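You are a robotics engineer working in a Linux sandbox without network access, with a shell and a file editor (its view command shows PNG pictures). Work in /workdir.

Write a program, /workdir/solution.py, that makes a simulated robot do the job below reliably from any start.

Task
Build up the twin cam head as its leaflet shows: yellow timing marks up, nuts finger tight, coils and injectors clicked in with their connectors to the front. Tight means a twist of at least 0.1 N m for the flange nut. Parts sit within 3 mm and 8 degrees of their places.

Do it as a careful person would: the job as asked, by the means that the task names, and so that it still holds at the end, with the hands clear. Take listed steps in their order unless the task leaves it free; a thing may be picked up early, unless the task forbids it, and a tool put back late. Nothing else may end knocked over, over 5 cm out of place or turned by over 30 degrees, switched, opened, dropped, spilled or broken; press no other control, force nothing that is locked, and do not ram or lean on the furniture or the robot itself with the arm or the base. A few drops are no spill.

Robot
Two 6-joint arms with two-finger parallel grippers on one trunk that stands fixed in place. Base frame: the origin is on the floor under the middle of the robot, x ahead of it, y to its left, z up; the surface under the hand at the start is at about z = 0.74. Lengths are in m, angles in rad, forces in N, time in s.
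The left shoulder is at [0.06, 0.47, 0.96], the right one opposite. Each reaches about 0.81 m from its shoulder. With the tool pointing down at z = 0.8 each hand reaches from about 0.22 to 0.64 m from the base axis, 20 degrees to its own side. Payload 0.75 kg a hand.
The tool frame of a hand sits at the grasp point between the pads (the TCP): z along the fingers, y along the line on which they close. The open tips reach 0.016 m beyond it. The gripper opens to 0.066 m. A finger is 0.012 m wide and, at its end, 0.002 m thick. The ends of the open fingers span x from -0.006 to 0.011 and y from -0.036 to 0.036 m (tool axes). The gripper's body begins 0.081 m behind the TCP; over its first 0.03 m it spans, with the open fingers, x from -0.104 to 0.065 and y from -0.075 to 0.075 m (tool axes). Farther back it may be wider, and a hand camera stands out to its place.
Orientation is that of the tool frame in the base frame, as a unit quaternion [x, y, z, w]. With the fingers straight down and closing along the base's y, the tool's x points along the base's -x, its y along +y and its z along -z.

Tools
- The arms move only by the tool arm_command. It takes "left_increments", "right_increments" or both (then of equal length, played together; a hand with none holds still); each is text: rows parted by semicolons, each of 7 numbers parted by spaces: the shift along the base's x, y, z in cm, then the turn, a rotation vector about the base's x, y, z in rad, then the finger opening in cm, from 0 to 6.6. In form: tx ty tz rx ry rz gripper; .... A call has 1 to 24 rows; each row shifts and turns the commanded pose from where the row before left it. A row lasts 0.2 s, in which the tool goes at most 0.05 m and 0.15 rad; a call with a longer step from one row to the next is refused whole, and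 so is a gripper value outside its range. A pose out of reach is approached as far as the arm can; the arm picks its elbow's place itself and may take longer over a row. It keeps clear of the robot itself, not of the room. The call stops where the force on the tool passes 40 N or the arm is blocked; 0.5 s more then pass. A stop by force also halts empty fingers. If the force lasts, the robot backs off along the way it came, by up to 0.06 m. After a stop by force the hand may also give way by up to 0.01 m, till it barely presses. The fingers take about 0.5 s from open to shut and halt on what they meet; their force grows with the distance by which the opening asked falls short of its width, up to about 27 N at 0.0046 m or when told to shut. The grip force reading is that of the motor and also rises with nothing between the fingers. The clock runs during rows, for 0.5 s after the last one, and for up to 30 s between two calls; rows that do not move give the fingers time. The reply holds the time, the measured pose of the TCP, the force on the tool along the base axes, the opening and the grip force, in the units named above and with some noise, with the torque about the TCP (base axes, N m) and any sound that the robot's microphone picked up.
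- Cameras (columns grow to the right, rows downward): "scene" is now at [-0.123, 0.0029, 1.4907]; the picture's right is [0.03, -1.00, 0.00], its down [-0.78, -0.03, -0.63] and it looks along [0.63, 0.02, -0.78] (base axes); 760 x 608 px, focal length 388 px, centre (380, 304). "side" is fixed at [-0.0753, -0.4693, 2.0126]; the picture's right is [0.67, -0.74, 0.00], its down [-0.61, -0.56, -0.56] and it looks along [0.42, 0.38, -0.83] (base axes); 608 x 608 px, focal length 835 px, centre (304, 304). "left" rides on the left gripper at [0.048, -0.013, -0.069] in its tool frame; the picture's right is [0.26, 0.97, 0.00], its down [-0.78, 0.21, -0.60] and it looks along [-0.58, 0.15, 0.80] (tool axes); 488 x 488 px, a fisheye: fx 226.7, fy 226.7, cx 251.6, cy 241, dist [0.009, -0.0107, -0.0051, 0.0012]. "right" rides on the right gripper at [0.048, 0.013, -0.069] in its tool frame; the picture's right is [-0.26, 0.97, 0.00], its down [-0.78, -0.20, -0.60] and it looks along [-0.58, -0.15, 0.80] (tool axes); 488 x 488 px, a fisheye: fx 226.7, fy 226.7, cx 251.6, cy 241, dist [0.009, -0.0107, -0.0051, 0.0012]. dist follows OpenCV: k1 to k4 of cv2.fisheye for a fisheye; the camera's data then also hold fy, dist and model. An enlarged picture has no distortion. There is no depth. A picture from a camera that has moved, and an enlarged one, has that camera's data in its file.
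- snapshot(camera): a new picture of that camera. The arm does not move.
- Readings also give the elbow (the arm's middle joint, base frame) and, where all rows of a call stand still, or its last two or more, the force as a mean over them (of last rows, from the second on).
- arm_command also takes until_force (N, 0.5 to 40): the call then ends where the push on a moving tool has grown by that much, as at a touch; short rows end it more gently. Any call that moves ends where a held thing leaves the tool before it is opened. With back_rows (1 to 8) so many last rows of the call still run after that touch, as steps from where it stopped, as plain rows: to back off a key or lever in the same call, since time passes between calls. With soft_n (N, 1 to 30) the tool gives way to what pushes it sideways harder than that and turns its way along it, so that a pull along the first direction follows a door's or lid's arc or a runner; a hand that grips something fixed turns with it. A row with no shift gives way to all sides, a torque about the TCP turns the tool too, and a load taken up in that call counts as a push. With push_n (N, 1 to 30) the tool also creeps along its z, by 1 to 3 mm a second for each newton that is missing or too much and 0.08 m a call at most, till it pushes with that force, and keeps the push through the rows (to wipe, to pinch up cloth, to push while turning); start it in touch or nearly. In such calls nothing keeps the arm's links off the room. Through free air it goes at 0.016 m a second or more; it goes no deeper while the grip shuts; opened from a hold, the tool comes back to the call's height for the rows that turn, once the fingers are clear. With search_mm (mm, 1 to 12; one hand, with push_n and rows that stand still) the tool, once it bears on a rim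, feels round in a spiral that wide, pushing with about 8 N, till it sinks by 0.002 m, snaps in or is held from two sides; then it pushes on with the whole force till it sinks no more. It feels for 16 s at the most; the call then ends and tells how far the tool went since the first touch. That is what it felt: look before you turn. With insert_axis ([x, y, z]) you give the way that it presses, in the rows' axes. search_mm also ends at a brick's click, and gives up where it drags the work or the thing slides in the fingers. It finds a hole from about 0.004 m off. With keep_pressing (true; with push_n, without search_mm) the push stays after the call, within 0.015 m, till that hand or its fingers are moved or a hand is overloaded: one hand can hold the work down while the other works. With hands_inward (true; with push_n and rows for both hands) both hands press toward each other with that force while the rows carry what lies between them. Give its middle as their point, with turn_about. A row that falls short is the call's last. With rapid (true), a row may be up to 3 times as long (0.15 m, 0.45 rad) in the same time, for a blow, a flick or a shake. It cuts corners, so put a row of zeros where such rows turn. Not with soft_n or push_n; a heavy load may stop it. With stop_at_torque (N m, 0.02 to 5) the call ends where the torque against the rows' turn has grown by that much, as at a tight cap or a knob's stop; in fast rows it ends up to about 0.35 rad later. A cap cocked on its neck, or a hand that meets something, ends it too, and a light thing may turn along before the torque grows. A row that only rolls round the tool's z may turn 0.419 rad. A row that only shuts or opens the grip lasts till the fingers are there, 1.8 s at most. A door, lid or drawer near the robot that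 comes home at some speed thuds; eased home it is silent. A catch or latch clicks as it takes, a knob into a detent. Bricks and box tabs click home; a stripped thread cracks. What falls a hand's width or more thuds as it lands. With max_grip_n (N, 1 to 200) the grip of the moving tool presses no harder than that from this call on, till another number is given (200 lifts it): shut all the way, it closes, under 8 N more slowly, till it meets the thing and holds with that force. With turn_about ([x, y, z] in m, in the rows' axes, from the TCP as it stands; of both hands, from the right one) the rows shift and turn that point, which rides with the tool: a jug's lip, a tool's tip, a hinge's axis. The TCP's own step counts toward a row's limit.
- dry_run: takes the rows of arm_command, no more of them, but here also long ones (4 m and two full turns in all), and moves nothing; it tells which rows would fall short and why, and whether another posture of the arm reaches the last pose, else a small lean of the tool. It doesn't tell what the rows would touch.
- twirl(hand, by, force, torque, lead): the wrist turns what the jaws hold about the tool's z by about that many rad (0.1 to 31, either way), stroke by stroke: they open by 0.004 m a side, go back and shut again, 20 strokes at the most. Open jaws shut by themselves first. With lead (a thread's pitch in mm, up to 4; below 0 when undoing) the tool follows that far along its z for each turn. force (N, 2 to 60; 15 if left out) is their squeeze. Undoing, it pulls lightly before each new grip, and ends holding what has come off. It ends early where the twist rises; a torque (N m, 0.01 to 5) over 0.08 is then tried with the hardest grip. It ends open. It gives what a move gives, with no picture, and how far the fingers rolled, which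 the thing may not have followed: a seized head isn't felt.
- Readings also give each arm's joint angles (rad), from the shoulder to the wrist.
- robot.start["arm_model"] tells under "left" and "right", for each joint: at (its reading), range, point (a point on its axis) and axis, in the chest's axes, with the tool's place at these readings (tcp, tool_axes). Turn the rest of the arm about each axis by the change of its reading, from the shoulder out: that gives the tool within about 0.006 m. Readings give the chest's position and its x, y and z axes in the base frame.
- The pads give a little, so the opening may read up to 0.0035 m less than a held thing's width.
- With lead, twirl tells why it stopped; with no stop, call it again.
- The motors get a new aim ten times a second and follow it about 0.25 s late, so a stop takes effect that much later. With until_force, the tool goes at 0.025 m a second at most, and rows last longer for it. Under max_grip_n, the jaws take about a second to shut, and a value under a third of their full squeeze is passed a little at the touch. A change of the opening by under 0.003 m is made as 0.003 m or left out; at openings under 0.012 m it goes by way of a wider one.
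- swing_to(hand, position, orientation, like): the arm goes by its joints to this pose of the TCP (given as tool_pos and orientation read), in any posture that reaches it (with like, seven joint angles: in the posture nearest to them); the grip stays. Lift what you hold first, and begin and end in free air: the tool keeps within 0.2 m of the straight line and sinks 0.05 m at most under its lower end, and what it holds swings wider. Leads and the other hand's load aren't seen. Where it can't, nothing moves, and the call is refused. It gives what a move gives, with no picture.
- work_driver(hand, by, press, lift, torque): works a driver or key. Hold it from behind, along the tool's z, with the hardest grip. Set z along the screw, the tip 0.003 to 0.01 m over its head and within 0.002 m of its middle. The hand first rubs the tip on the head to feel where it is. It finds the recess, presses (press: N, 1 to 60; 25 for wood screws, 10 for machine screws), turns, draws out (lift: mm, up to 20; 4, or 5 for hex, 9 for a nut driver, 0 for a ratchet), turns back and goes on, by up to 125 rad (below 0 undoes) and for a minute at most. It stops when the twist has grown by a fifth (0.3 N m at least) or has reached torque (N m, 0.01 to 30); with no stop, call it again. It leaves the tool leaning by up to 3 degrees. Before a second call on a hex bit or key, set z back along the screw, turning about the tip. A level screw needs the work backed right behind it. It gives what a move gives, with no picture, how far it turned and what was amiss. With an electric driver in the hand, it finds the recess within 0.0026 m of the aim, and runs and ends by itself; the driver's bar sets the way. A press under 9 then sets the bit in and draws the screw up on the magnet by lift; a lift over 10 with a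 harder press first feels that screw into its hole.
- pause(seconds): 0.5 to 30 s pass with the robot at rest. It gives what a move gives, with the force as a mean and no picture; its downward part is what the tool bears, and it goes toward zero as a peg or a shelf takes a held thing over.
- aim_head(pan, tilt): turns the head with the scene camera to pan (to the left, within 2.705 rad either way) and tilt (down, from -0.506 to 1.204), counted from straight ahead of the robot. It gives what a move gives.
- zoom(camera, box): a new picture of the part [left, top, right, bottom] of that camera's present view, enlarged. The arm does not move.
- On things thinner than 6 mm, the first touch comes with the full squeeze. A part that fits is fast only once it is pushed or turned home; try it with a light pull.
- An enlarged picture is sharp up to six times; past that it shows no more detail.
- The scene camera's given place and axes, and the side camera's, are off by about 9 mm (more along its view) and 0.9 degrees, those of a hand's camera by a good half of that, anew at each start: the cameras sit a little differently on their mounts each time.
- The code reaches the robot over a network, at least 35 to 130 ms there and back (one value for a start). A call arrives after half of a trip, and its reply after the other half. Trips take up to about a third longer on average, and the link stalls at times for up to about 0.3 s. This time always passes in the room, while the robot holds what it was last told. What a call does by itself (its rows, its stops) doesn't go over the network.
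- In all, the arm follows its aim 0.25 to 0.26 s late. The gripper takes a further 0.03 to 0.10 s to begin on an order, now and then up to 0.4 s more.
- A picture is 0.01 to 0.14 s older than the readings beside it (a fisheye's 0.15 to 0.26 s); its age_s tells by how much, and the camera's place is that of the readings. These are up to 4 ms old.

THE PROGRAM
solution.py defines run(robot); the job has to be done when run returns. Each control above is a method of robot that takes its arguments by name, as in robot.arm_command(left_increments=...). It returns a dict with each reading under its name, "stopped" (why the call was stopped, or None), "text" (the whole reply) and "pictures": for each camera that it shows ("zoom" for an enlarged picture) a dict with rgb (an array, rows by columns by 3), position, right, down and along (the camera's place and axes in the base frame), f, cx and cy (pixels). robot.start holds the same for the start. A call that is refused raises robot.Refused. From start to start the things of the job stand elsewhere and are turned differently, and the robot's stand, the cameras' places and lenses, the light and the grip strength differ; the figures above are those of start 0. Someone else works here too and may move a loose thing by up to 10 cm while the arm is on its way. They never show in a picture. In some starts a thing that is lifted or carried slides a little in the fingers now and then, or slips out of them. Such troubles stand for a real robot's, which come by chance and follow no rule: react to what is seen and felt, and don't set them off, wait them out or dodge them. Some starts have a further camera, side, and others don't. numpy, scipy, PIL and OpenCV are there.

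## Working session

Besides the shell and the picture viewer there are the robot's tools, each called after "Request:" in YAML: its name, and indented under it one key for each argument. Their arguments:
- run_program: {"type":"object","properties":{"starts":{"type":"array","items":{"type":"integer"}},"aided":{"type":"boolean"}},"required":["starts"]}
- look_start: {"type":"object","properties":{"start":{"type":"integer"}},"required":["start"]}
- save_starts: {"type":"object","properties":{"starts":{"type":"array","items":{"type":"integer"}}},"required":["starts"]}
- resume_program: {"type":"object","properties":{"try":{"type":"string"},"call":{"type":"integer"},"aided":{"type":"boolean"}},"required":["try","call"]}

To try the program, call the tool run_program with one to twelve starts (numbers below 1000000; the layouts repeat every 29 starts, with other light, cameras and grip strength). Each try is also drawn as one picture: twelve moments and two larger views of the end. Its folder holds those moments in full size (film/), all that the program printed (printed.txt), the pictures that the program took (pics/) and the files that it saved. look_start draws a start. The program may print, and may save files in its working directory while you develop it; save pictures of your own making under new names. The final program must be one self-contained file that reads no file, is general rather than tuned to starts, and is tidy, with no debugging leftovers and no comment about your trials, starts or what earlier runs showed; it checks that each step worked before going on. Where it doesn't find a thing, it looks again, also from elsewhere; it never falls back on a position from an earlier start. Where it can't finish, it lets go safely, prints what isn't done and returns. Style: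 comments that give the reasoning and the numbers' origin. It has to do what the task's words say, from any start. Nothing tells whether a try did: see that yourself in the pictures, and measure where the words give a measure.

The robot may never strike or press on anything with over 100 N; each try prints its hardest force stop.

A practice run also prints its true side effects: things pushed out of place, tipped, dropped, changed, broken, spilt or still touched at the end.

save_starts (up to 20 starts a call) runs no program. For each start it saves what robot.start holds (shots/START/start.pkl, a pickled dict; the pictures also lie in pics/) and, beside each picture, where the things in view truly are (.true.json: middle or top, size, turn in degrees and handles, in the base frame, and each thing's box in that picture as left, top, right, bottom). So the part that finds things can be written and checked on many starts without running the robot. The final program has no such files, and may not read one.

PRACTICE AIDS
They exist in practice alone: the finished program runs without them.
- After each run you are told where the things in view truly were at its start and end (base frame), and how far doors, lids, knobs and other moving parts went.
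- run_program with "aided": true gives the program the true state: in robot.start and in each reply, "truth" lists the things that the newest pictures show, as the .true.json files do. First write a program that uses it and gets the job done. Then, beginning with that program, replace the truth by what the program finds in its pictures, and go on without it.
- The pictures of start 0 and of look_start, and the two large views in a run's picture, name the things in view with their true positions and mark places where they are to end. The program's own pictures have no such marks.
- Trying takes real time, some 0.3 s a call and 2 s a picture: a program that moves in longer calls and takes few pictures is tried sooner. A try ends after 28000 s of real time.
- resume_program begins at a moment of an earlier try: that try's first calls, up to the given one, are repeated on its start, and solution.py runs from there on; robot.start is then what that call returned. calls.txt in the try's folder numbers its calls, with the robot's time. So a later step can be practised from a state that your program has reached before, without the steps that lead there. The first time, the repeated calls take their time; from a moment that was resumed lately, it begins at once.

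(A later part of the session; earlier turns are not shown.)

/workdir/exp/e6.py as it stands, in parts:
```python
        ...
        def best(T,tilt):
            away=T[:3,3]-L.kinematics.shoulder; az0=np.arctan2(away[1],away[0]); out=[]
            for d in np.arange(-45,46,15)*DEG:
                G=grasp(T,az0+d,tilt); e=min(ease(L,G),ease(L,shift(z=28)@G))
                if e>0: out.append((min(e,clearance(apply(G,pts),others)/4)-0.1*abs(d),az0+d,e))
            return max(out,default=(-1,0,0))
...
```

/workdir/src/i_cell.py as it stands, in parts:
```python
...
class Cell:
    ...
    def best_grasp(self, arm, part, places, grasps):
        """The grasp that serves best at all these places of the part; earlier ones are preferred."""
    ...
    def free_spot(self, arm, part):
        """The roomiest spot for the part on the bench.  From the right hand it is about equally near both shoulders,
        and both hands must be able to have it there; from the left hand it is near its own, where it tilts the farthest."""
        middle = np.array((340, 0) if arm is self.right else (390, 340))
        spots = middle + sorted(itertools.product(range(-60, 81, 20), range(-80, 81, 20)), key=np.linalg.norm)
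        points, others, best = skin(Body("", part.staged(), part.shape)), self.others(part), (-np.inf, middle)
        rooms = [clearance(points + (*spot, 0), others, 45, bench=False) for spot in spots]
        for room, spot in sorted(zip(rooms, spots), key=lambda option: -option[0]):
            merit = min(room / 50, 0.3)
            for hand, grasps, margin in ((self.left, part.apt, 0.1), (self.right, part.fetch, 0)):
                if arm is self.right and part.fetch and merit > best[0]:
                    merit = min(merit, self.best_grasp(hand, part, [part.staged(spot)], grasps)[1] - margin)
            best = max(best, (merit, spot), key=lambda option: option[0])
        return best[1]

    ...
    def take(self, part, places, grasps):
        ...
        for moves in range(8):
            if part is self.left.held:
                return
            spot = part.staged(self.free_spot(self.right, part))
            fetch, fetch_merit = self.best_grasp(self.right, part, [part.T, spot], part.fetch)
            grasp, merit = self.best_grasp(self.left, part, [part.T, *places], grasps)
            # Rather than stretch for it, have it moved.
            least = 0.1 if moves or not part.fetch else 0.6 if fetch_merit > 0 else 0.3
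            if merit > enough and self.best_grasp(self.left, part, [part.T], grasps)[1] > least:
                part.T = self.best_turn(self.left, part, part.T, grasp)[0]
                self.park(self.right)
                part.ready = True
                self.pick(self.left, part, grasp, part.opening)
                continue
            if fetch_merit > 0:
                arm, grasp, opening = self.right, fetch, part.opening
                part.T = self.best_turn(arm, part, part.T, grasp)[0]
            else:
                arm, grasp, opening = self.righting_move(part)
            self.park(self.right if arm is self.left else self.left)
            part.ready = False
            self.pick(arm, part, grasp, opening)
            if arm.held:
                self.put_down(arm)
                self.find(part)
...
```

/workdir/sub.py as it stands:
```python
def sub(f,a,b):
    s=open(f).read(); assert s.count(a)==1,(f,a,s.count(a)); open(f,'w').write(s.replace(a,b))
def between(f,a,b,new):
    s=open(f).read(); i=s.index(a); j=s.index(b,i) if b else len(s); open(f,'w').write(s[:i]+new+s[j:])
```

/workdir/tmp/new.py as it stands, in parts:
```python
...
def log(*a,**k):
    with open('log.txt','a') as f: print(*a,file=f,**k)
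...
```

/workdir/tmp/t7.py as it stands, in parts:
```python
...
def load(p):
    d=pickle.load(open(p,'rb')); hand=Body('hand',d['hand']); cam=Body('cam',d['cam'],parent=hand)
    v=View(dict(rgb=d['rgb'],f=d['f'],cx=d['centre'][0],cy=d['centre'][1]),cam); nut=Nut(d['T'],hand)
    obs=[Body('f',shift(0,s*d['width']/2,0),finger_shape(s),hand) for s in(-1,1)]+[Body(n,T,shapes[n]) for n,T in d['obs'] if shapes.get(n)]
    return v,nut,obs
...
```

```bash
cd /workdir; cat src/d_kin.py; grep -n "misses\|\.tried" src/*.py; cat src/z_run.py
```

```text
# ---------------------------------------------------------------- kinematics

JOINTS = [0, 1, 3, 4, 5, 6]     # the readings list seven joints, of which this arm has six
DOWN = np.diag([-1.0, 1.0, -1.0])


def aim(azimuth, tilt=0.0):
    """Fingers closing level, tipped from straight down towards the azimuth."""
    return rot(azimuth * Z) @ rot(-tilt * Y) @ DOWN


def azimuth_of(hand):
    return np.arctan2(-hand[0, 1], hand[1, 1])


class Kinematics:
    def __init__(self, model, chest):
        self.at = np.array(model["at"])[JOINTS]
        self.low, self.high = np.array(model["range"])[JOINTS].T
        self.points = apply(chest, np.array(model["point"])[JOINTS] * 1000)
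        self.axes = unit(np.array(model["axis"])[JOINTS]) @ chest[:3, :3].T
        self.crosses = np.array([np.cross(axis, np.eye(3)).T for axis in self.axes])
        self.tool = chest @ pose(np.array(model["tcp"]) * 1000, squared(np.array(model["tool_axes"]).T))
        self.shoulder = self.points[1]

    def bearing(self, point):
        return np.arctan2(*(point - self.shoulder)[1::-1])

    def chain(self, q):
        """The tool's pose at these joint angles, and a point on each joint's axis and its direction."""
        T, points, axes = np.eye(4), [], []
        for point, axis, K, angle in zip(self.points, self.axes, self.crosses, q - self.at):
            points.append(apply(T, point))
            axes.append(T[:3, :3] @ axis)
            R = np.eye(3) + np.sin(angle) * K + (1 - np.cos(angle)) * K @ K
            T = T @ pose(point - R @ point, R)
        return T @ self.tool, np.array(points), np.array(axes)

    def forward(self, q):
        return self.chain(q)[0]

    def jacobian(self, q):
        T, points, axes = self.chain(q)
        return T, np.hstack([np.cross(axes, T[:3, 3] - points), axes]).T

    def inverse(self, goal, q):
        """Joint angles near q that reach the goal, or None."""
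        q, weight = np.array(q, float), np.array([1, 1, 1, 200, 200, 200.0])
        for _ in range(60):
            T, J = self.jacobian(q)
            miss, J = weight * difference(goal, T), J * weight[:, None]
            if np.abs(miss).max() < 0.005:
                return q if np.all((q > self.low) & (q < self.high)) else None
            step = np.linalg.solve(J.T @ J + np.eye(6) * (0.01 + np.linalg.norm(miss)), J.T @ miss)
            q += step / max(1, np.abs(step).max() / 0.4)
        return None
src/e_arm.py:339:                misses = ((total - np.clip(total, -band, band)) @ effect.T - wanted.ravel()) * weights
src/e_arm.py:340:                step = tries[np.argmin(np.sum(misses ** 2, 2).mean(0) + 0.001 * np.sum((tries - wanted.mean(0)) ** 2, 1))]
src/e_arm.py:361:            misses = np.reshape(goals - apply(self.hand.T, points), (-1, 3))
src/e_arm.py:362:            across = misses - np.outer(misses @ back, back)
src/e_arm.py:363:            height = -np.max(misses @ back) - above
src/h_parts.py:63:    misses, tried = 0, ()   # how often a hand has come for it in vain, and in which poses
src/i_cell.py:132:                risk += sum(40 / (1 + np.sum((difference(part.T @ grasp, T) / np.repeat((20, 0.3), 3)) ** 2)) for T in part.tried)
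src/i_cell.py:198:                part.fallen = part.fallen or part.misses > 0 or not self.spot(part)
src/i_cell.py:290:        part.tried += (planned,)
src/i_cell.py:292:        if self.look(arm, part, part.doubts()) < 0.4 and not part.misses:       # after a miss, three views have just shown it
src/i_cell.py:296:            part.tried = part.tried[:-1]
src/i_cell.py:309:        part.home, part.misses, part.tried = part.T, 0, ()
src/i_cell.py:400:        misses = np.reshape(rims - apply(arm.hand.T, local), (-1, 3))
src/i_cell.py:401:        log('   poised', -misses.ravel())
src/i_cell.py:402:        if misses[:, 2].max() < -6 or np.linalg.norm(misses[:, :2].mean(0)) > 2:
src/i_cell.py:406:            before = misses[:, 2].mean()
src/i_cell.py:414:                misses[:, :2] *= 0.6
src/i_cell.py:415:                misses[:, 2] = -min(max(4, 3.5 - before), max(depth + 2 - before, 3))
src/i_cell.py:416:                arm.slide(local, misses, free=False, pace=6 if depth > 2 else 2)        # a shallow way ends in a knock
src/i_cell.py:417:            misses = np.reshape(rims - apply(arm.hand.T, local), (-1, 3))
src/i_cell.py:418:            log('   press' if stuck else '   down', -misses.ravel(), arm.force[2])
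src/i_cell.py:419:            stuck = stuck + 1 if misses[:, 2].mean() < before + 0.7 else 0
src/i_cell.py:420:        return misses[:, 2].mean() > depth
src/j_job.py:124:                misses = apply(shaft.world, ends) - apply(seat, ends)
src/j_job.py:125:                if misses[:, 2].max() < highest and np.abs(misses[:, :2]).max() < within:
src/j_job.py:127:            return misses[:, 2].max() < highest
src/j_job.py:313:                    part.misses += 1


def run(robot):
    job, todo = Job(robot), None
    try:
        job.survey()
        job.calibrate()
        todo = job.steps()
        while todo:
            job.do(*todo[0])
            todo.pop(0)
    except job.setbacks as trouble:
        print(f"Stopped: {trouble}.")
    job.leave()
    if todo == []:
        print("The head is built.")
    else:
        print("Not done:", ", ".join(part.name for _, part, _ in todo) if todo else "all of the job")
```

```bash
cd /workdir; grep -n "def ease" -B3 -A32 src/*.py | cut -d- -f2- | cut -c1-200; sed -n 205,228p src/e_arm.py; sed -n 290,335p src/j_job.py; cat logwrap.py | head -60
```

```text
59-    return arm.joints_for(hand, np.array([waist, 0.4, 1.4, 0, 0.9, roll]))
60-
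61-
src/g_plan.py:62:def ease(arm, hand):
63-    """How comfortably the arm reaches a pose: 1 well, 0 barely, less not at all.  A stretched elbow
64-    and a straight wrist both blow up the scatter of the commands, and the robot keeps the wrist
65-    (215 mm behind the fingertips) out of the 175 mm in front of its trunk, and the fingers' rail 15 mm more."""
66-    q = posture(arm, hand)
67-    if q is None:
68-        return -1.0
69-    nearest = np.min(apply(hand, [(0, 0, -215), (0, -65, -115), (0, 65, -115)])[:, 0] - (0, 15, 15))
70-    return min((q[2] - 0.35) / 0.45, (q[4] - 0.15) / 0.35, (2.3 - abs(q[3])) / 0.5, (2.85 - abs(q[5])) / 0.4,
71-               (arm.kinematics.high[1] - 0.05 - q[1]) / 0.1, (nearest - 175) / 30, 1.0)
72-
73-
74-def within_reach(arm, hand):
75-    """This pose, tipped about the fingertips as little as makes it easy to reach."""
76-    away = hand[:3, 3] - arm.kinematics.shoulder
77-    axis = unit(np.cross(away, Z))
78-    poses = [moved(hand, np.r_[0, 0, 0, axis * angle * DEG]) for angle in (0, 3, -3, 6, -6, 10, -10, 15, -15, 21, -21, 28, -28)]
79-    return next((T for T in poses if ease(arm, T) > 0.2), hand)
80-
81-
82-def poses_along(*stops):
83-    """Poses on the straight ways from stop to stop, 15 mm or 0.1 rad apart at most."""
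84-    for a, b in zip(stops, stops[1:]):
85-        way = difference(b, a)
86-        for s in np.linspace(0, 1, int(np.linalg.norm(way[:3]) / 15 + np.linalg.norm(way[3:]) / 0.1) + 2):
87-            yield moved(a, way * s)
88-
89-
90-def travel(arm, goal, obstacles):
91-    """Up, across and down to the goal, no higher than clears the obstacles.  Where the wrist would
92-    come straight or run into its stop on the straight way across, the joints turn evenly instead."""
93-    def clear(*stops):
94-        return all(clearance(apply(T, points), obstacles) > 12 for T in poses_along(*stops))
        if opening is not None:
            self.opening, rows = opening, [np.zeros(6)] + rows
        short = False
        for first in range(0, len(rows), 24):
            text = ";".join(" ".join(f"{v:.5f}" for v in (*row, self.opening / 10)) for row in rows[first:first + 24])
            self.read(self.robot.arm_command(**{self.side + "_increments": text}, **options))
            if self.held and self.width < min(self.held.widths) - 4.5:
                self.lost()
            if self.reply["stopped"]:
                log('   STOPPED', self.reply["stopped"], self.force)
                self.drive.lose(self.q)
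                return False
            short |= "out of reach" in self.reply["text"]
        self.drive.sent(command, np.abs(rows)[:, 3:].sum() > 0.01)
        if short:
            log('   SHORT')
            self.drive.lose(self.q)
        return True

    def lost(self):
        part, self.held = self.held, None
        part.attach(None)
        log('   LOST', part.name, six(to_six(part.T)), self.reply["stopped"], self.reply.get("heard"), 't', self.reply['t'])
        if not part.placed:         # it lies about where it came from, or else below
        steps = [(self.fit_tappet, part, (*bore, DECK - 13)) for part, bore in zip(self.tappets, BORES)]
        steps += [(self.fit_camshaft, part, (45 * part.side, 0, SADDLE)) for part in self.camshafts]
        steps += [(self.fit_bridge, part, (0, y, SADDLE)) for part, y in zip(self.bridges, (-95, 95))]
        steps += [(self.fit_nut, part, (*stud, SADDLE + BRIDGE_HEIGHT + NUT_TRAVEL)) for part, stud in zip(self.nuts, STUDS)]
        for parts, places, rim in ((self.injectors, PORTS, BOSS_TOP), (self.coils, WELLS, WELL_TOP)):
            steps += [(self.click_in, part, (*place, rim + part.length - part.depth)) for part, place in zip(parts, places)]
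        return [(step, part, self.head.T @ shift(*place)) for step, part, place in steps]

    def do(self, step, part, seat):
        """Try a step again and again, each time from what is then to be seen."""
        for attempt in range(14):
            log('=====', step.__name__, apply(inv(self.head.T), seat[:3, 3]).round(), 'attempt', attempt, 't', max(self.left.reply['t'], self.right.reply['t']), 'call', self.robot.n)
            try:
                self.free_hands(keep=part if attempt % 2 and part.ready else None)
                if not part.placed and part is not self.left.held:
                    self.find(part)
                return step(part, seat)
            except self.setbacks as trouble:
                log('TROUBLE', trouble, truth_of(self, part))
                report(f"Setback: {trouble}.")
                if part.fallen and np.linalg.norm((part.centre - apply(seat, part.middle))[:2]) < 12:
                    part.T, part.placed, part.fallen = seat, True, False        # it may have dropped into its seat
                elif not (part.fallen or part.placed or part.parent):
                    part.misses += 1
        raise Trouble(f"the {part.name} could not be fitted")

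    def free_hands(self, keep=None):
        """Let go of what is in its seat and put down the rest; the left hand may keep one part."""
        for arm in (self.left, self.right):
            if arm.held and arm.held.placed:
                self.let_go(arm, arm.held.opening - 2)
            elif arm.held and not (arm.held is keep and arm is self.left):
                arm.go(within_reach(arm, shift(z=20) @ arm.hand.T), pace=6, free=False)
                self.put_down(arm)

    def leave(self):
        """End with the hands empty and clear.  What can't be put down properly is lowered onto whatever is below."""
        for action in (self.free_hands, self.lower_and_release, lambda: self.park(self.left, self.right)):
            try:
                action()
            except self.setbacks as trouble:
                print(f"Setback: {trouble}.")

    def lower_and_release(self):
        for arm in (self.left, self.right):
            if arm.held:


# ---- development only
import pickle, time, traceback
np.set_printoptions(precision=2, suppress=True, linewidth=200)
LOG=[]
class Logged:
    def __init__(s,robot): s._r=robot; s.start=robot.start; s.Refused=robot.Refused; s.n=0; s.add('start',{},robot.start)
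    def add(s,name,kw,r):
        d={k:v for k,v in r.items() if k not in('pictures',)}; d['call']=name; d['kw']=kw; d['n']=s.n
        d['pictures']={k:{a:b for a,b in p.items() if a!='rgb'} for k,p in r.get('pictures',{}).items()}
        LOG.append(d)
    def __getattr__(s,name):
        f=getattr(s._r,name)
        def call(**kw):
            r=f(**kw); s.n+=1; s.add(name,kw,r); return r
        return call
def log(*a,**k):
    with open('log.txt','a') as f: print(*a,file=f,**k)
def note(**kw): LOG[-1].setdefault('notes',{}).update(kw)
def run(robot):
    try: experiment(Logged(robot))
    except Exception: print(traceback.format_exc())
    finally: pickle.dump(LOG,open('log.pkl','wb')); import resource; u=resource.getrusage(0); log('PEAK MB',u.ru_maxrss//1024,'cpu',u.ru_utime)
class _P(pickle.Pickler):
    def persistent_id(s,o):
        if isinstance(o,Logged): return 'robot'
        if isinstance(o,type) and globals().get(o.__name__) is o and o.__module__==__name__: return 'class '+o.__name__
    def reducer_override(s,o):
        if type(o).__module__==__name__ and not isinstance(o,(type,Logged)) and hasattr(o,'__dict__') and not callable(o): return (object.__new__,(type(o),),_gs(o) if isinstance(o,View) else o.__dict__)
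        return NotImplemented
def checkpoint(cell,name):
    with open('ck_%s.pkl'%name,'wb') as f: _P(f).dump((cell,cell.robot.n))
    log('== checkpoint',name,'call',cell.robot.n)

def _ss(s,d): s.__dict__.update(d); s.fields={}
View.__setstate__=_ss
def restore(robot,path):
    class U(pickle.Unpickler):
        def persistent_load(s,p): return robot if p=='robot' else globals()[p[6:]]
    cell,robot.n=U(open(path,'rb')).load(); return cell
```

```bash
cd /workdir; python3 - <<'E'
import pickle
L=pickle.load(open('runs/081_start83/log.pkl','rb'))
print(type(L), len(L))
for i in range(165,175):
    e=L[i]
    print(i, str(e)[:1500].replace('\n',' ') if i in (166,) else '')
    try:
        print(e[0], e[2]['text'][:700])
    except Exception as ex: print(ex)
E
grep -c SHORT runs/0[6-8]*/log.txt | grep -v ":0"
```

```text
<class 'list'> 464
165 
0
166 {'stopped': None, 'text': '4.94 times; it has an f, cx and cy of its own', '4.94 times; it has an f, cx and cy of its own': '', 'truth': [{'name': 'bucket tappet', 'centre': [0.525, 0.325, 0.755], 'size': [0.027, 0.027, 0.024], 'yaw': -90.0, 'tilt': 0, 'foot_top_z': [0.743, 0.767]}, {'name': 'bucket tappet', 'centre': [0.525, 0.377, 0.755], 'size': [0.027, 0.027, 0.024], 'yaw': -90.0, 'tilt': 0, 'foot_top_z': [0.743, 0.767]}, {'name': 'bucket tappet', 'centre': [0.525, 0.429, 0.755], 'size': [0.027, 0.027, 0.024], 'yaw': -90.0, 'tilt': 0, 'foot_top_z': [0.743, 0.767]}, {'name': 'bucket tappet', 'centre': [0.525, 0.481, 0.755], 'size': [0.027, 0.027, 0.024], 'yaw': -90.0, 'tilt': 0, 'foot_top_z': [0.743, 0.767]}, {'name': 'bucket tappet', 'centre': [0.581, 0.325, 0.755], 'size': [0.027, 0.027, 0.024], 'yaw': -90.0, 'tilt': 0, 'foot_top_z': [0.743, 0.767]}, {'name': 'bucket tappet', 'centre': [0.581, 0.377, 0.755], 'size':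 [0.027, 0.027, 0.024], 'yaw': -90.0, 'tilt': 0, 'foot_top_z': [0.743, 0.767]}, {'name': 'bucket tappet', 'centre': [0.581, 0.429, 0.755], 'size': [0.027, 0.027, 0.024], 'yaw': -90.0, 'tilt': 0, 'foot_top_z': [0.743, 0.767]}, {'name': 'bucket tappet', 'centre': [0.581, 0.481, 0.755], 'size': [0.027, 0.027, 0.024], 'yaw': -90.0, 'tilt': 0, 'foot_top_z': [0.743, 0.767]}, {'name': 'blue banded camshaft', 'centre': [0.55, 0.13, 0.85], 'size': [0.254, 0.057, 0.057], 'yaw': -90.0, 'tilt': 1, 'foot_top_z': [0.821, 0.879]}, {'name': 'red banded camshaft', 'centre': [0
0
167 
0
168 
0
169 
0
170 
0
171 
0
172 
0
173 
0
174 
0
runs/063_start68/log.txt:1
runs/063_start70/log.txt:3
runs/065_start34/log.txt:9
runs/066_start93/log.txt:1
runs/067_start121/log.txt:1
runs/067_start127/log.txt:3
runs/076_start24/log.txt:3
runs/076_start54/log.txt:2
runs/078_start48/log.txt:1
runs/081_start83/log.txt:42
runs/081_start84/log.txt:1
```

```bash
cd /workdir; python3 - <<'E'
import pickle, numpy as np
from scipy.spatial.transform import Rotation as R
L=pickle.load(open('runs/081_start83/log.pkl','rb'))
for i in range(167,175):
    e=L[i]
    if 'left_tool_pos' in e:
        Rm=R.from_quat(e['left_orientation']).as_matrix(); p=np.array(e['left_tool_pos'])*1000
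        print(i,e['call'],p.round(),Rm[:,2].round(2),Rm[:,1].round(2),'wrist',(p-215*Rm[:,2]).round(), e['left_joint angles'], e['left_elbow'], e['right_tool_pos'])
    print('   ', [l for l in e['text'].split('\n') if 'reach' in l][:2])
E
```

```text
167 arm_command [287.  75. 799.] [ 0.53  0.22 -0.82] [0.77 0.28 0.57] wrist [174.  27. 975.] [1.3, 0.66, 0.0, 1.634, -0.71, 1.063, 0.51] [0.1219, 0.247, 1.1609] [0.2715, -0.5539, 0.995]
    ["left hand out of reach, approached as far as the arm can: row 23 (row 23: the arm would meet the robot's body; short by 0.005 m and 0.0 rad)"]
168 arm_command [287.  75. 799.] [ 0.53  0.22 -0.82] [0.77 0.28 0.57] wrist [174.  27. 975.] [1.3, 0.66, 0.0, 1.634, -0.71, 1.063, 0.51] [0.1219, 0.247, 1.1609] [0.2715, -0.5539, 0.995]
    []
169 pause [287.  75. 799.] [ 0.53  0.22 -0.82] [0.77 0.28 0.57] wrist [174.  27. 975.] [1.3, 0.66, 0.0, 1.634, -0.71, 1.063, 0.51] [0.1219, 0.247, 1.1609] [0.2715, -0.5539, 0.995]
    []
    []
171 arm_command [287.  75. 799.] [ 0.53  0.22 -0.82] [0.77 0.28 0.57] wrist [174.  27. 975.] [1.3, 0.66, 0.0, 1.634, -0.71, 1.063, 0.51] [0.1219, 0.247, 1.1609] [0.2715, -0.5539, 0.995]
    ["left hand out of reach, approached as far as the arm can: row 1 (row 1: the arm would meet the robot's body; short by 0.007 m and 0.017 rad)"]
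172 arm_command [287.  75. 799.] [ 0.53  0.22 -0.82] [0.77 0.28 0.57] wrist [174.  27. 975.] [1.3, 0.66, 0.0, 1.634, -0.71, 1.063, 0.51] [0.1219, 0.247, 1.1609] [0.2715, -0.5539, 0.995]
    ["left hand out of reach, approached as far as the arm can: row 1 (row 1: the arm would meet the robot's body; short by 0.012 m and 0.0 rad)"]
173 arm_command [287.  75. 799.] [ 0.53  0.22 -0.82] [0.77 0.28 0.57] wrist [174.  27. 975.] [1.3, 0.66, 0.0, 1.634, -0.71, 1.063, 0.51] [0.1219, 0.247, 1.1609] [0.2715, -0.5539, 0.995]
    []
174 arm_command [271.  69. 817.] [ 0.53  0.22 -0.82] [0.77 0.27 0.58] wrist [156.  21. 993.] [1.34, 0.625, 0.0, 1.621, -0.684, 1.119, 0.499] [0.111, 0.2521, 1.168] [0.2715, -0.5539, 0.995]
    []
```

```bash
cd /workdir; cp -r src old/src_081; python3 - <<'E'
from sub import sub
f='src/i_cell.py'
sub(f,'''        """The roomiest spot for the part on the bench.  From the right hand it is about equally near both shoulders,
        and both hands must be able to have it there; from the left hand it is near its own, where it tilts the farthest."""
''','''        """The roomiest spot for the part on the bench.  From the right hand it is about equally near both shoulders,
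        and both hands must be able to have it there; from the left hand it is near its own, where it tilts the farthest.
        For a heavy part room counts alone, since it may roll and is easy to take up again."""
''')
sub(f,'''        for room, spot in sorted(zip(rooms, spots), key=lambda option: -option[0]):
            merit = min(room / 50, 0.3)
            for hand, grasps, margin in ((self.left, part.apt, 0.1), (self.right, part.fetch, 0)):
                if arm is self.right and part.fetch and merit > best[0]:
''','''        if arm is self.left or not part.fetch or part.weight > 3:
            return spots[np.argmax(rooms)]
        for room, spot in sorted(zip(rooms, spots), key=lambda option: -option[0]):
            merit = min(room / 50, 0.3)
            for hand, grasps, margin in ((self.left, part.apt, 0.1), (self.right, part.fetch, 0)):
                if merit > best[0]:
''')
sub(f,'''            if merit > enough and self.best_grasp(self.left, part, [part.T], grasps)[1] > least:
''','''            usual = part.misses % 3 < 2     # what has missed twice may always miss, so every third try goes another way
            if usual and merit > enough and self.best_grasp(self.left, part, [part.T], grasps)[1] > least:
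''')
sub(f,'''            if fetch_merit > 0:
                arm, grasp, opening = self.right, fetch, part.opening
''','''            if usual and fetch_merit > 0:
                arm, grasp, opening = self.right, fetch, part.opening
''')
E
grep -n "weight" src/h_parts.py; grep -n "def righting_grasps" -A22 src/h_parts.py | cut -c1-170 | head -70; grep -v "guess\|sighted\|seam\|lower\| grasp \|trials\|checkpoint" runs/081_start80/log.txt | cut -c1-170 | sed -n 20,62p
```

```text
39:    weight = 0.0            # in N, where the joints feel it
117:        """For a first, coarse search: sets of views, each view with the shape to look for in it and a weight."""
156:    name, shape, widths, opening, weight = "camshaft", camshaft_shape(), (21,), 34, 6.0
196:    name, shape, turns, widths, opening, weight = "bridge", bridge_shape(), spins(2), (18,), 32, 1.0
130:    def righting_grasps(self):
131-        """Across its waists at any tilt and from any side; a short part also between its ends."""
132-        grasps = [pose(waist * Z, aim(0, tilt * DEG)) @ shift(z=deep)
133-                  for waist in self.waists for tilt in range(-176, 180, 8) for deep in (self.widths[0] / 8, 1)]
134-        if not self.length:
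135-            grasps += [pose(self.middle, rot(way * 90 * DEG * X)) @ shift(z=deep) for way in (-1, 1) for deep in (4, 0)]
136-        return [S @ grasp for grasp in grasps for S in spins(self.sides)]
137-
138-
139-class Tappet(Part):
140-    name, shape, turns, widths, opening = "tappet", tappet_shape(), spins(24), (27.9, TAPPET_HEIGHT), 38
141-    height, stances = TAPPET_HEIGHT, standing(15, 15)
142-    lying, gripped, plain = (1.5, 1.5, 0.3, 0.005, 0.005, 0.001), (1, 1, 1, 0.04, 0.04, 0.001), 0.55
143-    rolls, leans, waists, narrow = [np.eye(4), flip(12)], (0, 10, 20, 90), (12,), 34
144-    fetch = [hold((0, 0, 12), tilt) for tilt in (0, 10, 20, 30)]
145-    fit = [hold((0, 0, 15), tilt) for tilt in range(10, 46, 5)]
146-
147-
148-def shaft_grasp(tilt, lean, way):
149-    """Across the coloured band, the fingers tipped round the shaft and leaning that way along it."""
150-    along = unit((np.tan(tilt * DEG), way * np.tan(lean * DEG), -1))
151-    closing = way * unit(np.cross(Y, along))
152-    return pose((0, 2, 0), np.c_[np.cross(closing, along), closing, along]) @ shift(z=7)
--
190:    def righting_grasps(self):
191-        return [turn(tilt * DEG * Y) @ shaft_grasp(0, lean, way)
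192-                for tilt in range(0, 360, 6) for lean in (0, 15) for way in (-1, 1)]
193-
194-
195-class Bridge(Part):
196-    name, shape, turns, widths, opening, weight = "bridge", bridge_shape(), spins(2), (18,), 32, 1.0
197-    height, stage_yaw, axis, stances = BRIDGE_HEIGHT, -30 * DEG, X, standing(3, 180)
198-    lying, gripped, plain = (2.5, 2.5, 0.5, 0.003, 0.003, 0.03), (1, 0.5, 1, 0.02, 0.04, 0.015), 0.7
199-    fetch = [hold((x, 0, 6), tilt) for x in (0, 20, -20) for tilt in (0, 10, 20, 30)]
200-    fit = [hold((x, 0, 8), tilt) for x in (0, -10, -20) for tilt in range(10, 47, 6)]
201-    rolls = [shift(z=9) @ turn(k * 90 * DEG * X) @ shift(z=-9) for k in range(4)]
202-    # Its section is square, so from 35 degrees it drops back; the lower finger then has little room.
203-    slopes, leans, narrow = (0, 40), (0, 35, 90, 125, 180), 24
204-
205-    def keel(self, grasp):
206-        return turn(90 * DEG * Z)
207-
208:    def righting_grasps(self):
209-        return [roll @ S @ hold((x, 0, 7), tilt) for roll in self.rolls for S in self.turns
210-                for x in (0, 24, -24, 68, -68) for tilt in (0, 15, 30)]
211-
212-
213-def nut_grasp(tilt):
214-    return hold((tilt / 28, 0, 4.5), tilt)
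215-
216-
217-class Nut(Part):
218-    name, shape, turns, widths, opening = "nut", nut_shape(), spins(6), (NUT_FLATS, 15), 26
219-    height, stage_yaw, stances = NUT_HEIGHT, -30 * DEG, standing(15, 60)
220-    # The camera sees a held nut edge on, which tells less of its distance and tilt than is known from the grasp.
221-    lying, gripped, plain = (2, 2, 0.3, 0.003, 0.003, 0.1), (0.3, 0.4, 1, 0.008, 0.005, 0.02), 0.55
222-    slid, leeway = (1, 1, 3, 0.015, 0.012, 0.05), 2.7
223-    slopes, rolls, leans, waists, sides, narrow = (-90, 90), spins(18)[:3], (0, 10, 20, 30, 100), (7,), 12, 23
224-    fetch = [hold((0, 0, 5.5), tilt) for tilt in (0, 10, 20, 30)]
225-
226-
227-class Injector(Part):
228-    name, shape, widths, opening = "injector", injector_shape(), (17.4,), 28
229-    lying, gripped, crisp = (1.5, 1.5, 1, 0.02, 0.02, 0.05), (1, 0.5, 1, 0.03, 0.03, 0.03), 0.33
230-    length, depth = INJECTOR_LENGTH, 16.0       # how deep its tip goes in
sight 0.74 [-1.29  0.23  1.25  0.41  0.15  0.44]
===== fit_camshaft [-45.  -0. 110.] attempt 0 t 68.4 call 42
  [v001]  look camshaft marks 0.78 part 0.75 0.75 [-0.16  0.05  0.29 -0.02  1.92 -0.35] hand [ 0.02 -0.01  0.01 -0.01  0.02  0.01]
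  at [-0.17  0.15  0.36  0.4  -0.83 -0.27]
  grip 20.4 [-0.31  0.08 -0.09  0.38 -0.8  -0.27] 32.3
  lifted [-0.21  0.92 25.4   0.29  7.99 -0.15] [-7.2 -3.7 -7.9] t 87.8 call 55
 put down camshaft 2 [420.    78.36 759.93] lean 4 tool [ 0.6   0.13 -0.79]
  [v002]  look camshaft marks 0.66 part 0.70 0.70 [ 0.26 -0.36 -0.02 -0.11 -0.77 -0.39] hand [0.01 0.   0.04 0.   0.03 0.  ]
   changed camshaft [427.    83.43 767.28] 0.56
  [v003]  spot camshaft 0.68 [ 7.36 -0.28  1.27 -0.64 -9.49 -3.19]
  [v004]  look camshaft marks 0.72 part 0.60 0.60 [ 0.46  0.04 -0.78  0.02  4.65  0.26] hand [-0.1  -0.07  0.21 -0.02  0.12  0.03]
  at [-0.59  0.75 -0.38 -0.01  0.48  0.3 ]
  grip 20.4 [ 0.15  0.73  0.3  -0.13  0.23  0.42] 32.8
  lifted [ 0.34  2.08 22.92  0.08 -0.04  0.29] [  5.2  -7.  -14.1] t 144.9 call 87
  [v005]  look camshaft marks 0.72 part 0.54 0.54 [-0.2   0.28  0.05 -0.24  0.84  0.11] hand [ 0.01 -0.01 -0.    0.01  0.    0.01]
  [v006]  look camshaft marks 0.71 part 0.39 0.39 [ 0.09 -0.05 -0.25 -0.6   0.93  0.3 ] hand [ 0.01 -0.04 -0.01  0.05  0.01  0.03]
  [v007]  look camshaft marks 0.71 part 0.58 0.58 [ 0.29  0.05  0.01 -1.7   1.09 -1.21] hand [-0.02  0.08  0.05 -0.09 -0.01 -0.02]
  [v008]  look camshaft marks 0.72 part 0.59 0.59 [ 0.    0.05  0.03 -1.77  0.8  -1.6 ] hand [ 0.   -0.01 -0.06  0.02 -0.03  0.01]
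  [v009]  look camshaft marks 0.73 part 0.60 0.60 [ 0.04  0.09 -0.09 -1.62  0.01 -1.68] hand [ 0.01 -0.07 -0.04  0.05  0.   -0.  ]
TROUBLE the camshaft does not go in ('v010', array([551., 126., 887.]), [(array([551., 128., 879.]), 37, -92.0), (array([ 683., -180.,  773.]), 0, -90.0)])
===== fit_camshaft [-45.  -0. 110.] attempt 1 t 247.1 call 147
  [v011]  look camshaft marks 0.82 part 0.64 0.64 [ 0.04 -0.08  0.07 -2.01  0.01 -1.83] hand [-0.04  0.04  0.04 -0.05 -0.03 -0.03]
  [v012]  look camshaft marks 0.76 part 0.65 0.65 [ 0.05 -0.01 -0.04 -2.03  0.52 -1.87] hand [-0.    0.02 -0.01 -0.02 -0.02 -0.02]
  [v013]  look camshaft marks 0.69 part 0.57 0.57 [ 0.29 -0.08 -0.23 -2.29 -0.17 -2.38] hand [-0.   -0.04  0.    0.05  0.01  0.03]
  [v014]  look camshaft marks 0.76 part 0.60 0.60 [-0.13  0.01  0.08 -1.36  0.09 -1.16] hand [ 0.   -0.01 -0.02  0.01 -0.01  0.  ]
  [v015]  look camshaft marks 0.79 part 0.62 0.62 [ 0.07 -0.15 -0.08 -0.87  0.23 -0.75] hand [ 0.01 -0.    0.04  0.01  0.03  0.01]
TROUBLE the camshaft does not go in ('v016', array([550., 125., 888.]), [(array([550., 128., 881.]), 46, -91.0), (array([ 683., -180.,  773.]), 0, -90.0)])
===== fit_camshaft [-45.  -0. 110.] attempt 2 t 337.6 call 201
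 put down camshaft 0 [390.   338.36 759.93] lean 4 tool [ 0.66  0.37 -0.65]
  [v017]  look camshaft marks 0.68 part 0.64 0.64 [-0.11  0.01  0.11 -0.62  0.41 -0.82] hand [-0.02 -0.    0.02 -0.    0.01  0.  ]
   changed camshaft [391.84 342.5  767.28] 0.66
  [v018]  spot camshaft 0.72 [-6.86  0.33  0.48 -0.05  4.56  1.82]
  [v019]  look camshaft marks 0.75 part 0.75 0.75 [ 0.03 -0.12  0.26 -0.05 17.81  0.04] hand [ 0.01  0.03 -0.06 -0.   -0.02 -0.01]
  [v020]  look camshaft marks 0.74 part 0.80 0.80 [ 0.44  0.08 -0.47 -0.08  5.69 -0.17] hand [ 0.02 -0.02 -0.01  0.01 -0.    0.  ]
  at [ 0.42  0.52  0.25 -0.06 -0.51  0.16]
  grip 20.4 [ 0.43  0.51  0.11 -0.08 -0.54  0.16] 33.5
  lifted [ 0.81 -0.9  24.72 -0.27 -0.25  0.14] [  0.   -0.8 -12.3] t 393.4 call 232
  [v021]  look camshaft marks 0.73 part 0.70 0.70 [-0.04  0.04 -0.09 -4.42 -2.41 -2.13] hand [-0.01  0.02 -0.   -0.01 -0.01 -0.  ]
  [v022]  look camshaft marks 0.8 part 0.71 0.71 [-0.07 -0.23 -0.61 -0.12  0.22 -0.02] hand [-0.01  0.01 -0.01 -0.   -0.01 -0.  ]
  SEATED? camshaft [-0.07 -0.23 -0.61 -0.12  0.22 -0.02]
===== fit_camshaft [ 45.   0. 110.] attempt 0 t 426.5 call 249
  [v023]  look camshaft marks 0.87 part 0.74 0.74 [ 0.26  0.19 -0.18  0.08  1.73 -0.24] hand [ 0.07 -0.63  0.75 -0.23 -0.08  0.01]
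  at [-0.04 -1.31 -1.18 -0.01 -0.62  0.27]
```

```bash
cd /workdir; cat fin.py; grep -n "def fit_camshaft" -A52 src/j_job.py | cut -c1-170
```

```text
"""Build the final solution.py from src/, without the development calls."""
import ast,glob,re,sys
s=''.join(open(f).read() for f in sorted(glob.glob('/workdir/src/*.py')))
s=''.join(l for l in s.splitlines(True) if '# DEV' not in l).replace('report(f"','print(f"')
def dev(n): return isinstance(n,ast.Expr) and isinstance(n.value,ast.Call) and getattr(n.value.func,'id','') in('log','note','show')
drop=set()
for n in ast.walk(ast.parse(s)):
    if dev(n) or (isinstance(n,ast.If) and not n.orelse and all(map(dev,n.body))): drop|=set(range(n.lineno,n.end_lineno+1))
s=''.join(l for k,l in enumerate(s.splitlines(True),1) if k not in drop)
for a,b in [("q = self.scene.level(","self.scene.level("),("                before = arm.hand.T\n                fit = sight","                fit = sight"),
            ("obstacles, believed, hand = arm.fingers + self.others(), part.T, arm.hand.T","obstacles, believed = arm.fingers + self.others(), part.T"),
            ('        self.force = np.array(reply[side + "_force"], float)\n','')]:
    assert s.count(a)==1,a; s=s.replace(a,b)
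open(sys.argv[1] if sys.argv[1:] else '/workdir/solution.py','w').write(s)
# checks
t=ast.parse(s); import builtins,collections
loads=collections.Counter(n.id for n in ast.walk(t) if isinstance(n,ast.Name) and isinstance(n.ctx,ast.Load))
attrs=collections.Counter(n.attr for n in ast.walk(t) if isinstance(n,ast.Attribute) and isinstance(n.ctx,ast.Load))
stores={n.id for n in ast.walk(t) if isinstance(n,ast.Name) and not isinstance(n.ctx,ast.Load)}|{n.name for n in ast.walk(t) if isinstance(n,(ast.FunctionDef,ast.ClassDef,ast.ExceptHandler))}|{n.arg for n in ast.walk(t) if isinstance(n,ast.arg)}|{(n.asname or n.name) for n in ast.walk(t) if isinstance(n,ast.alias)}
print('undefined',[k for k in loads if k not in stores and not hasattr(builtins,k)])
print('never read',[k for k in stores if k and not loads[k] and not attrs[k] and k not in('_','run','__init__')])
print('attr never read',{n.attr for n in ast.walk(t) if isinstance(n,ast.Attribute) and not attrs[n.attr]})
for f in ast.walk(t):
    if isinstance(f,ast.FunctionDef):
        L={n.id for n in ast.walk(f) if isinstance(n,ast.Name) and isinstance(n.ctx,ast.Load)}
        S={n.id for n in ast.walk(f) if isinstance(n,ast.Name) and isinstance(n.ctx,ast.Store)}|{a.arg for a in f.args.args}
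        if S-L-{'_','self'}: print(' unused in',f.name,S-L-{'_','self'})
print(len(s.splitlines()),'lines; longest',max(map(len,s.splitlines())),'over 130:',sum(len(l)>130 for l in s.splitlines()),'over 120:',sum(len(l)>120 for l in s.splitlines()))
102:    def fit_camshaft(self, shaft, seat):
103-        arm = self.left
104-        if not shaft.placed:
105-            self.take(shaft, [seat], shaft.fit)
106-            self.lay_in(shaft, seat)
107-            shaft.placed = True
108-            self.let_go(arm, 33)
109-        self.check_seated(arm, shaft, seat, (1, 1, 2, 0.01, 0.05, 0.01))
110-        self.park(arm)
111-        if not shaft.agrees(self.scene.view(apply(seat, 122 * Y), 80)):     # its tail fits either way up
112-            shaft.T, shaft.placed = seat @ turn(np.pi * Y), False
113-            raise Trouble("the camshaft's timing mark is not up")
114-
115-    def lay_in(self, shaft, seat):
116-        """Its flat tail meets its slot 14.5 mm above the saddles, with 2 mm of play, and 7 mm above them
117-        its thrust collars have as much between the bearing walls.  It is lined up before each."""
118-        arm, ends = self.left, np.array([(0, -115, 0), (0, 95, 0)])
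119-
120-        def lower(heights, highest, within):
121-            for height in heights:
122-                arm.go(shift(z=height) @ seat @ inv(shaft.T), pace=4, free=height > 16)
123-                log('   lower', height, six(difference(shaft.world, seat)), arm.force)
124-                misses = apply(shaft.world, ends) - apply(seat, ends)
125-                if misses[:, 2].max() < highest and np.abs(misses[:, :2]).max() < within:
126-                    break
127-            return misses[:, 2].max() < highest
128-
129-        travel(arm, shift(z=42) @ seat @ inv(shaft.T), self.others())
130-        for _ in range(5):
131-            self.look(arm, shaft, shaft.gripped)
132-            lower((32, 25, 22, 19, 20, 19), 23, 1.2)
133-            if lower((10, 9, 8), 12.5, 1.0) and lower((1, -1), 3, 2):
134-                return
135-            arm.go(shift(z=30) @ seat @ inv(shaft.T), pace=4, free=False)
136-        raise Trouble("the camshaft does not go in")
137-
138-    def fit_bridge(self, bridge, seat):
139-        arm, rise = self.left, STUD_TIP - SADDLE
140-        if not bridge.placed:
141-            self.take(bridge, [seat], bridge.fit)
142-            seat = self.best_turn(arm, bridge, seat, inv(bridge.T))[0]
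143-            self.put_in(arm, shift(z=rise) @ seat, np.array([(-70, 0, 0), (70, 0, 0)]), rise - 2, bridge.gripped)
144-            bridge.placed = True
145-            self.let_go(arm, 28)
146-        self.check_seated(arm, bridge, seat, (1, 1, 2, 0.01, 0.02, 0.01))
147-
148-    def plan_strokes(self, nut, seat):
149-        """The fingers' tilt, and the longest swing round the stud that the arm then manages with ease.
150-        Closing fingers turn a nut on by the 15 degrees that bring its flats in line, so a swing of 45
151-        degrees takes it from flat to flat.  At the end of the arm's reach 38 have to do, still well past
152-        the corner at 30, with the hand so flat that its camera barely clears the bridge."""
153-        arm, plans = self.left, []
154-        near = [b for b in self.others(nut) if np.linalg.norm(b.T[:3, 3] - seat[:3, 3]) < 200]
```

```bash
cd /workdir; python3 - <<'E'
from sub import sub
sub('src/i_cell.py','For a heavy part room counts alone, since it may roll and is easy to take up again.','For a camshaft room counts alone: it may roll, and a hand can take it from any side.')
E
python3 fin.py; python3 -c "import solution"; grep -n "log(\|show(\|truth\|DEV\|open(\|pickle" solution.py; cp solution.py old/final_082.py; cp -r src old/src_082
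```

```text
undefined []
never read []
attr never read set()
 unused in agrees {'view'}
 unused in keel {'grasp'}
 unused in keel {'grasp'}
2618 lines; longest 131 over 130: 1 over 120: 39
```

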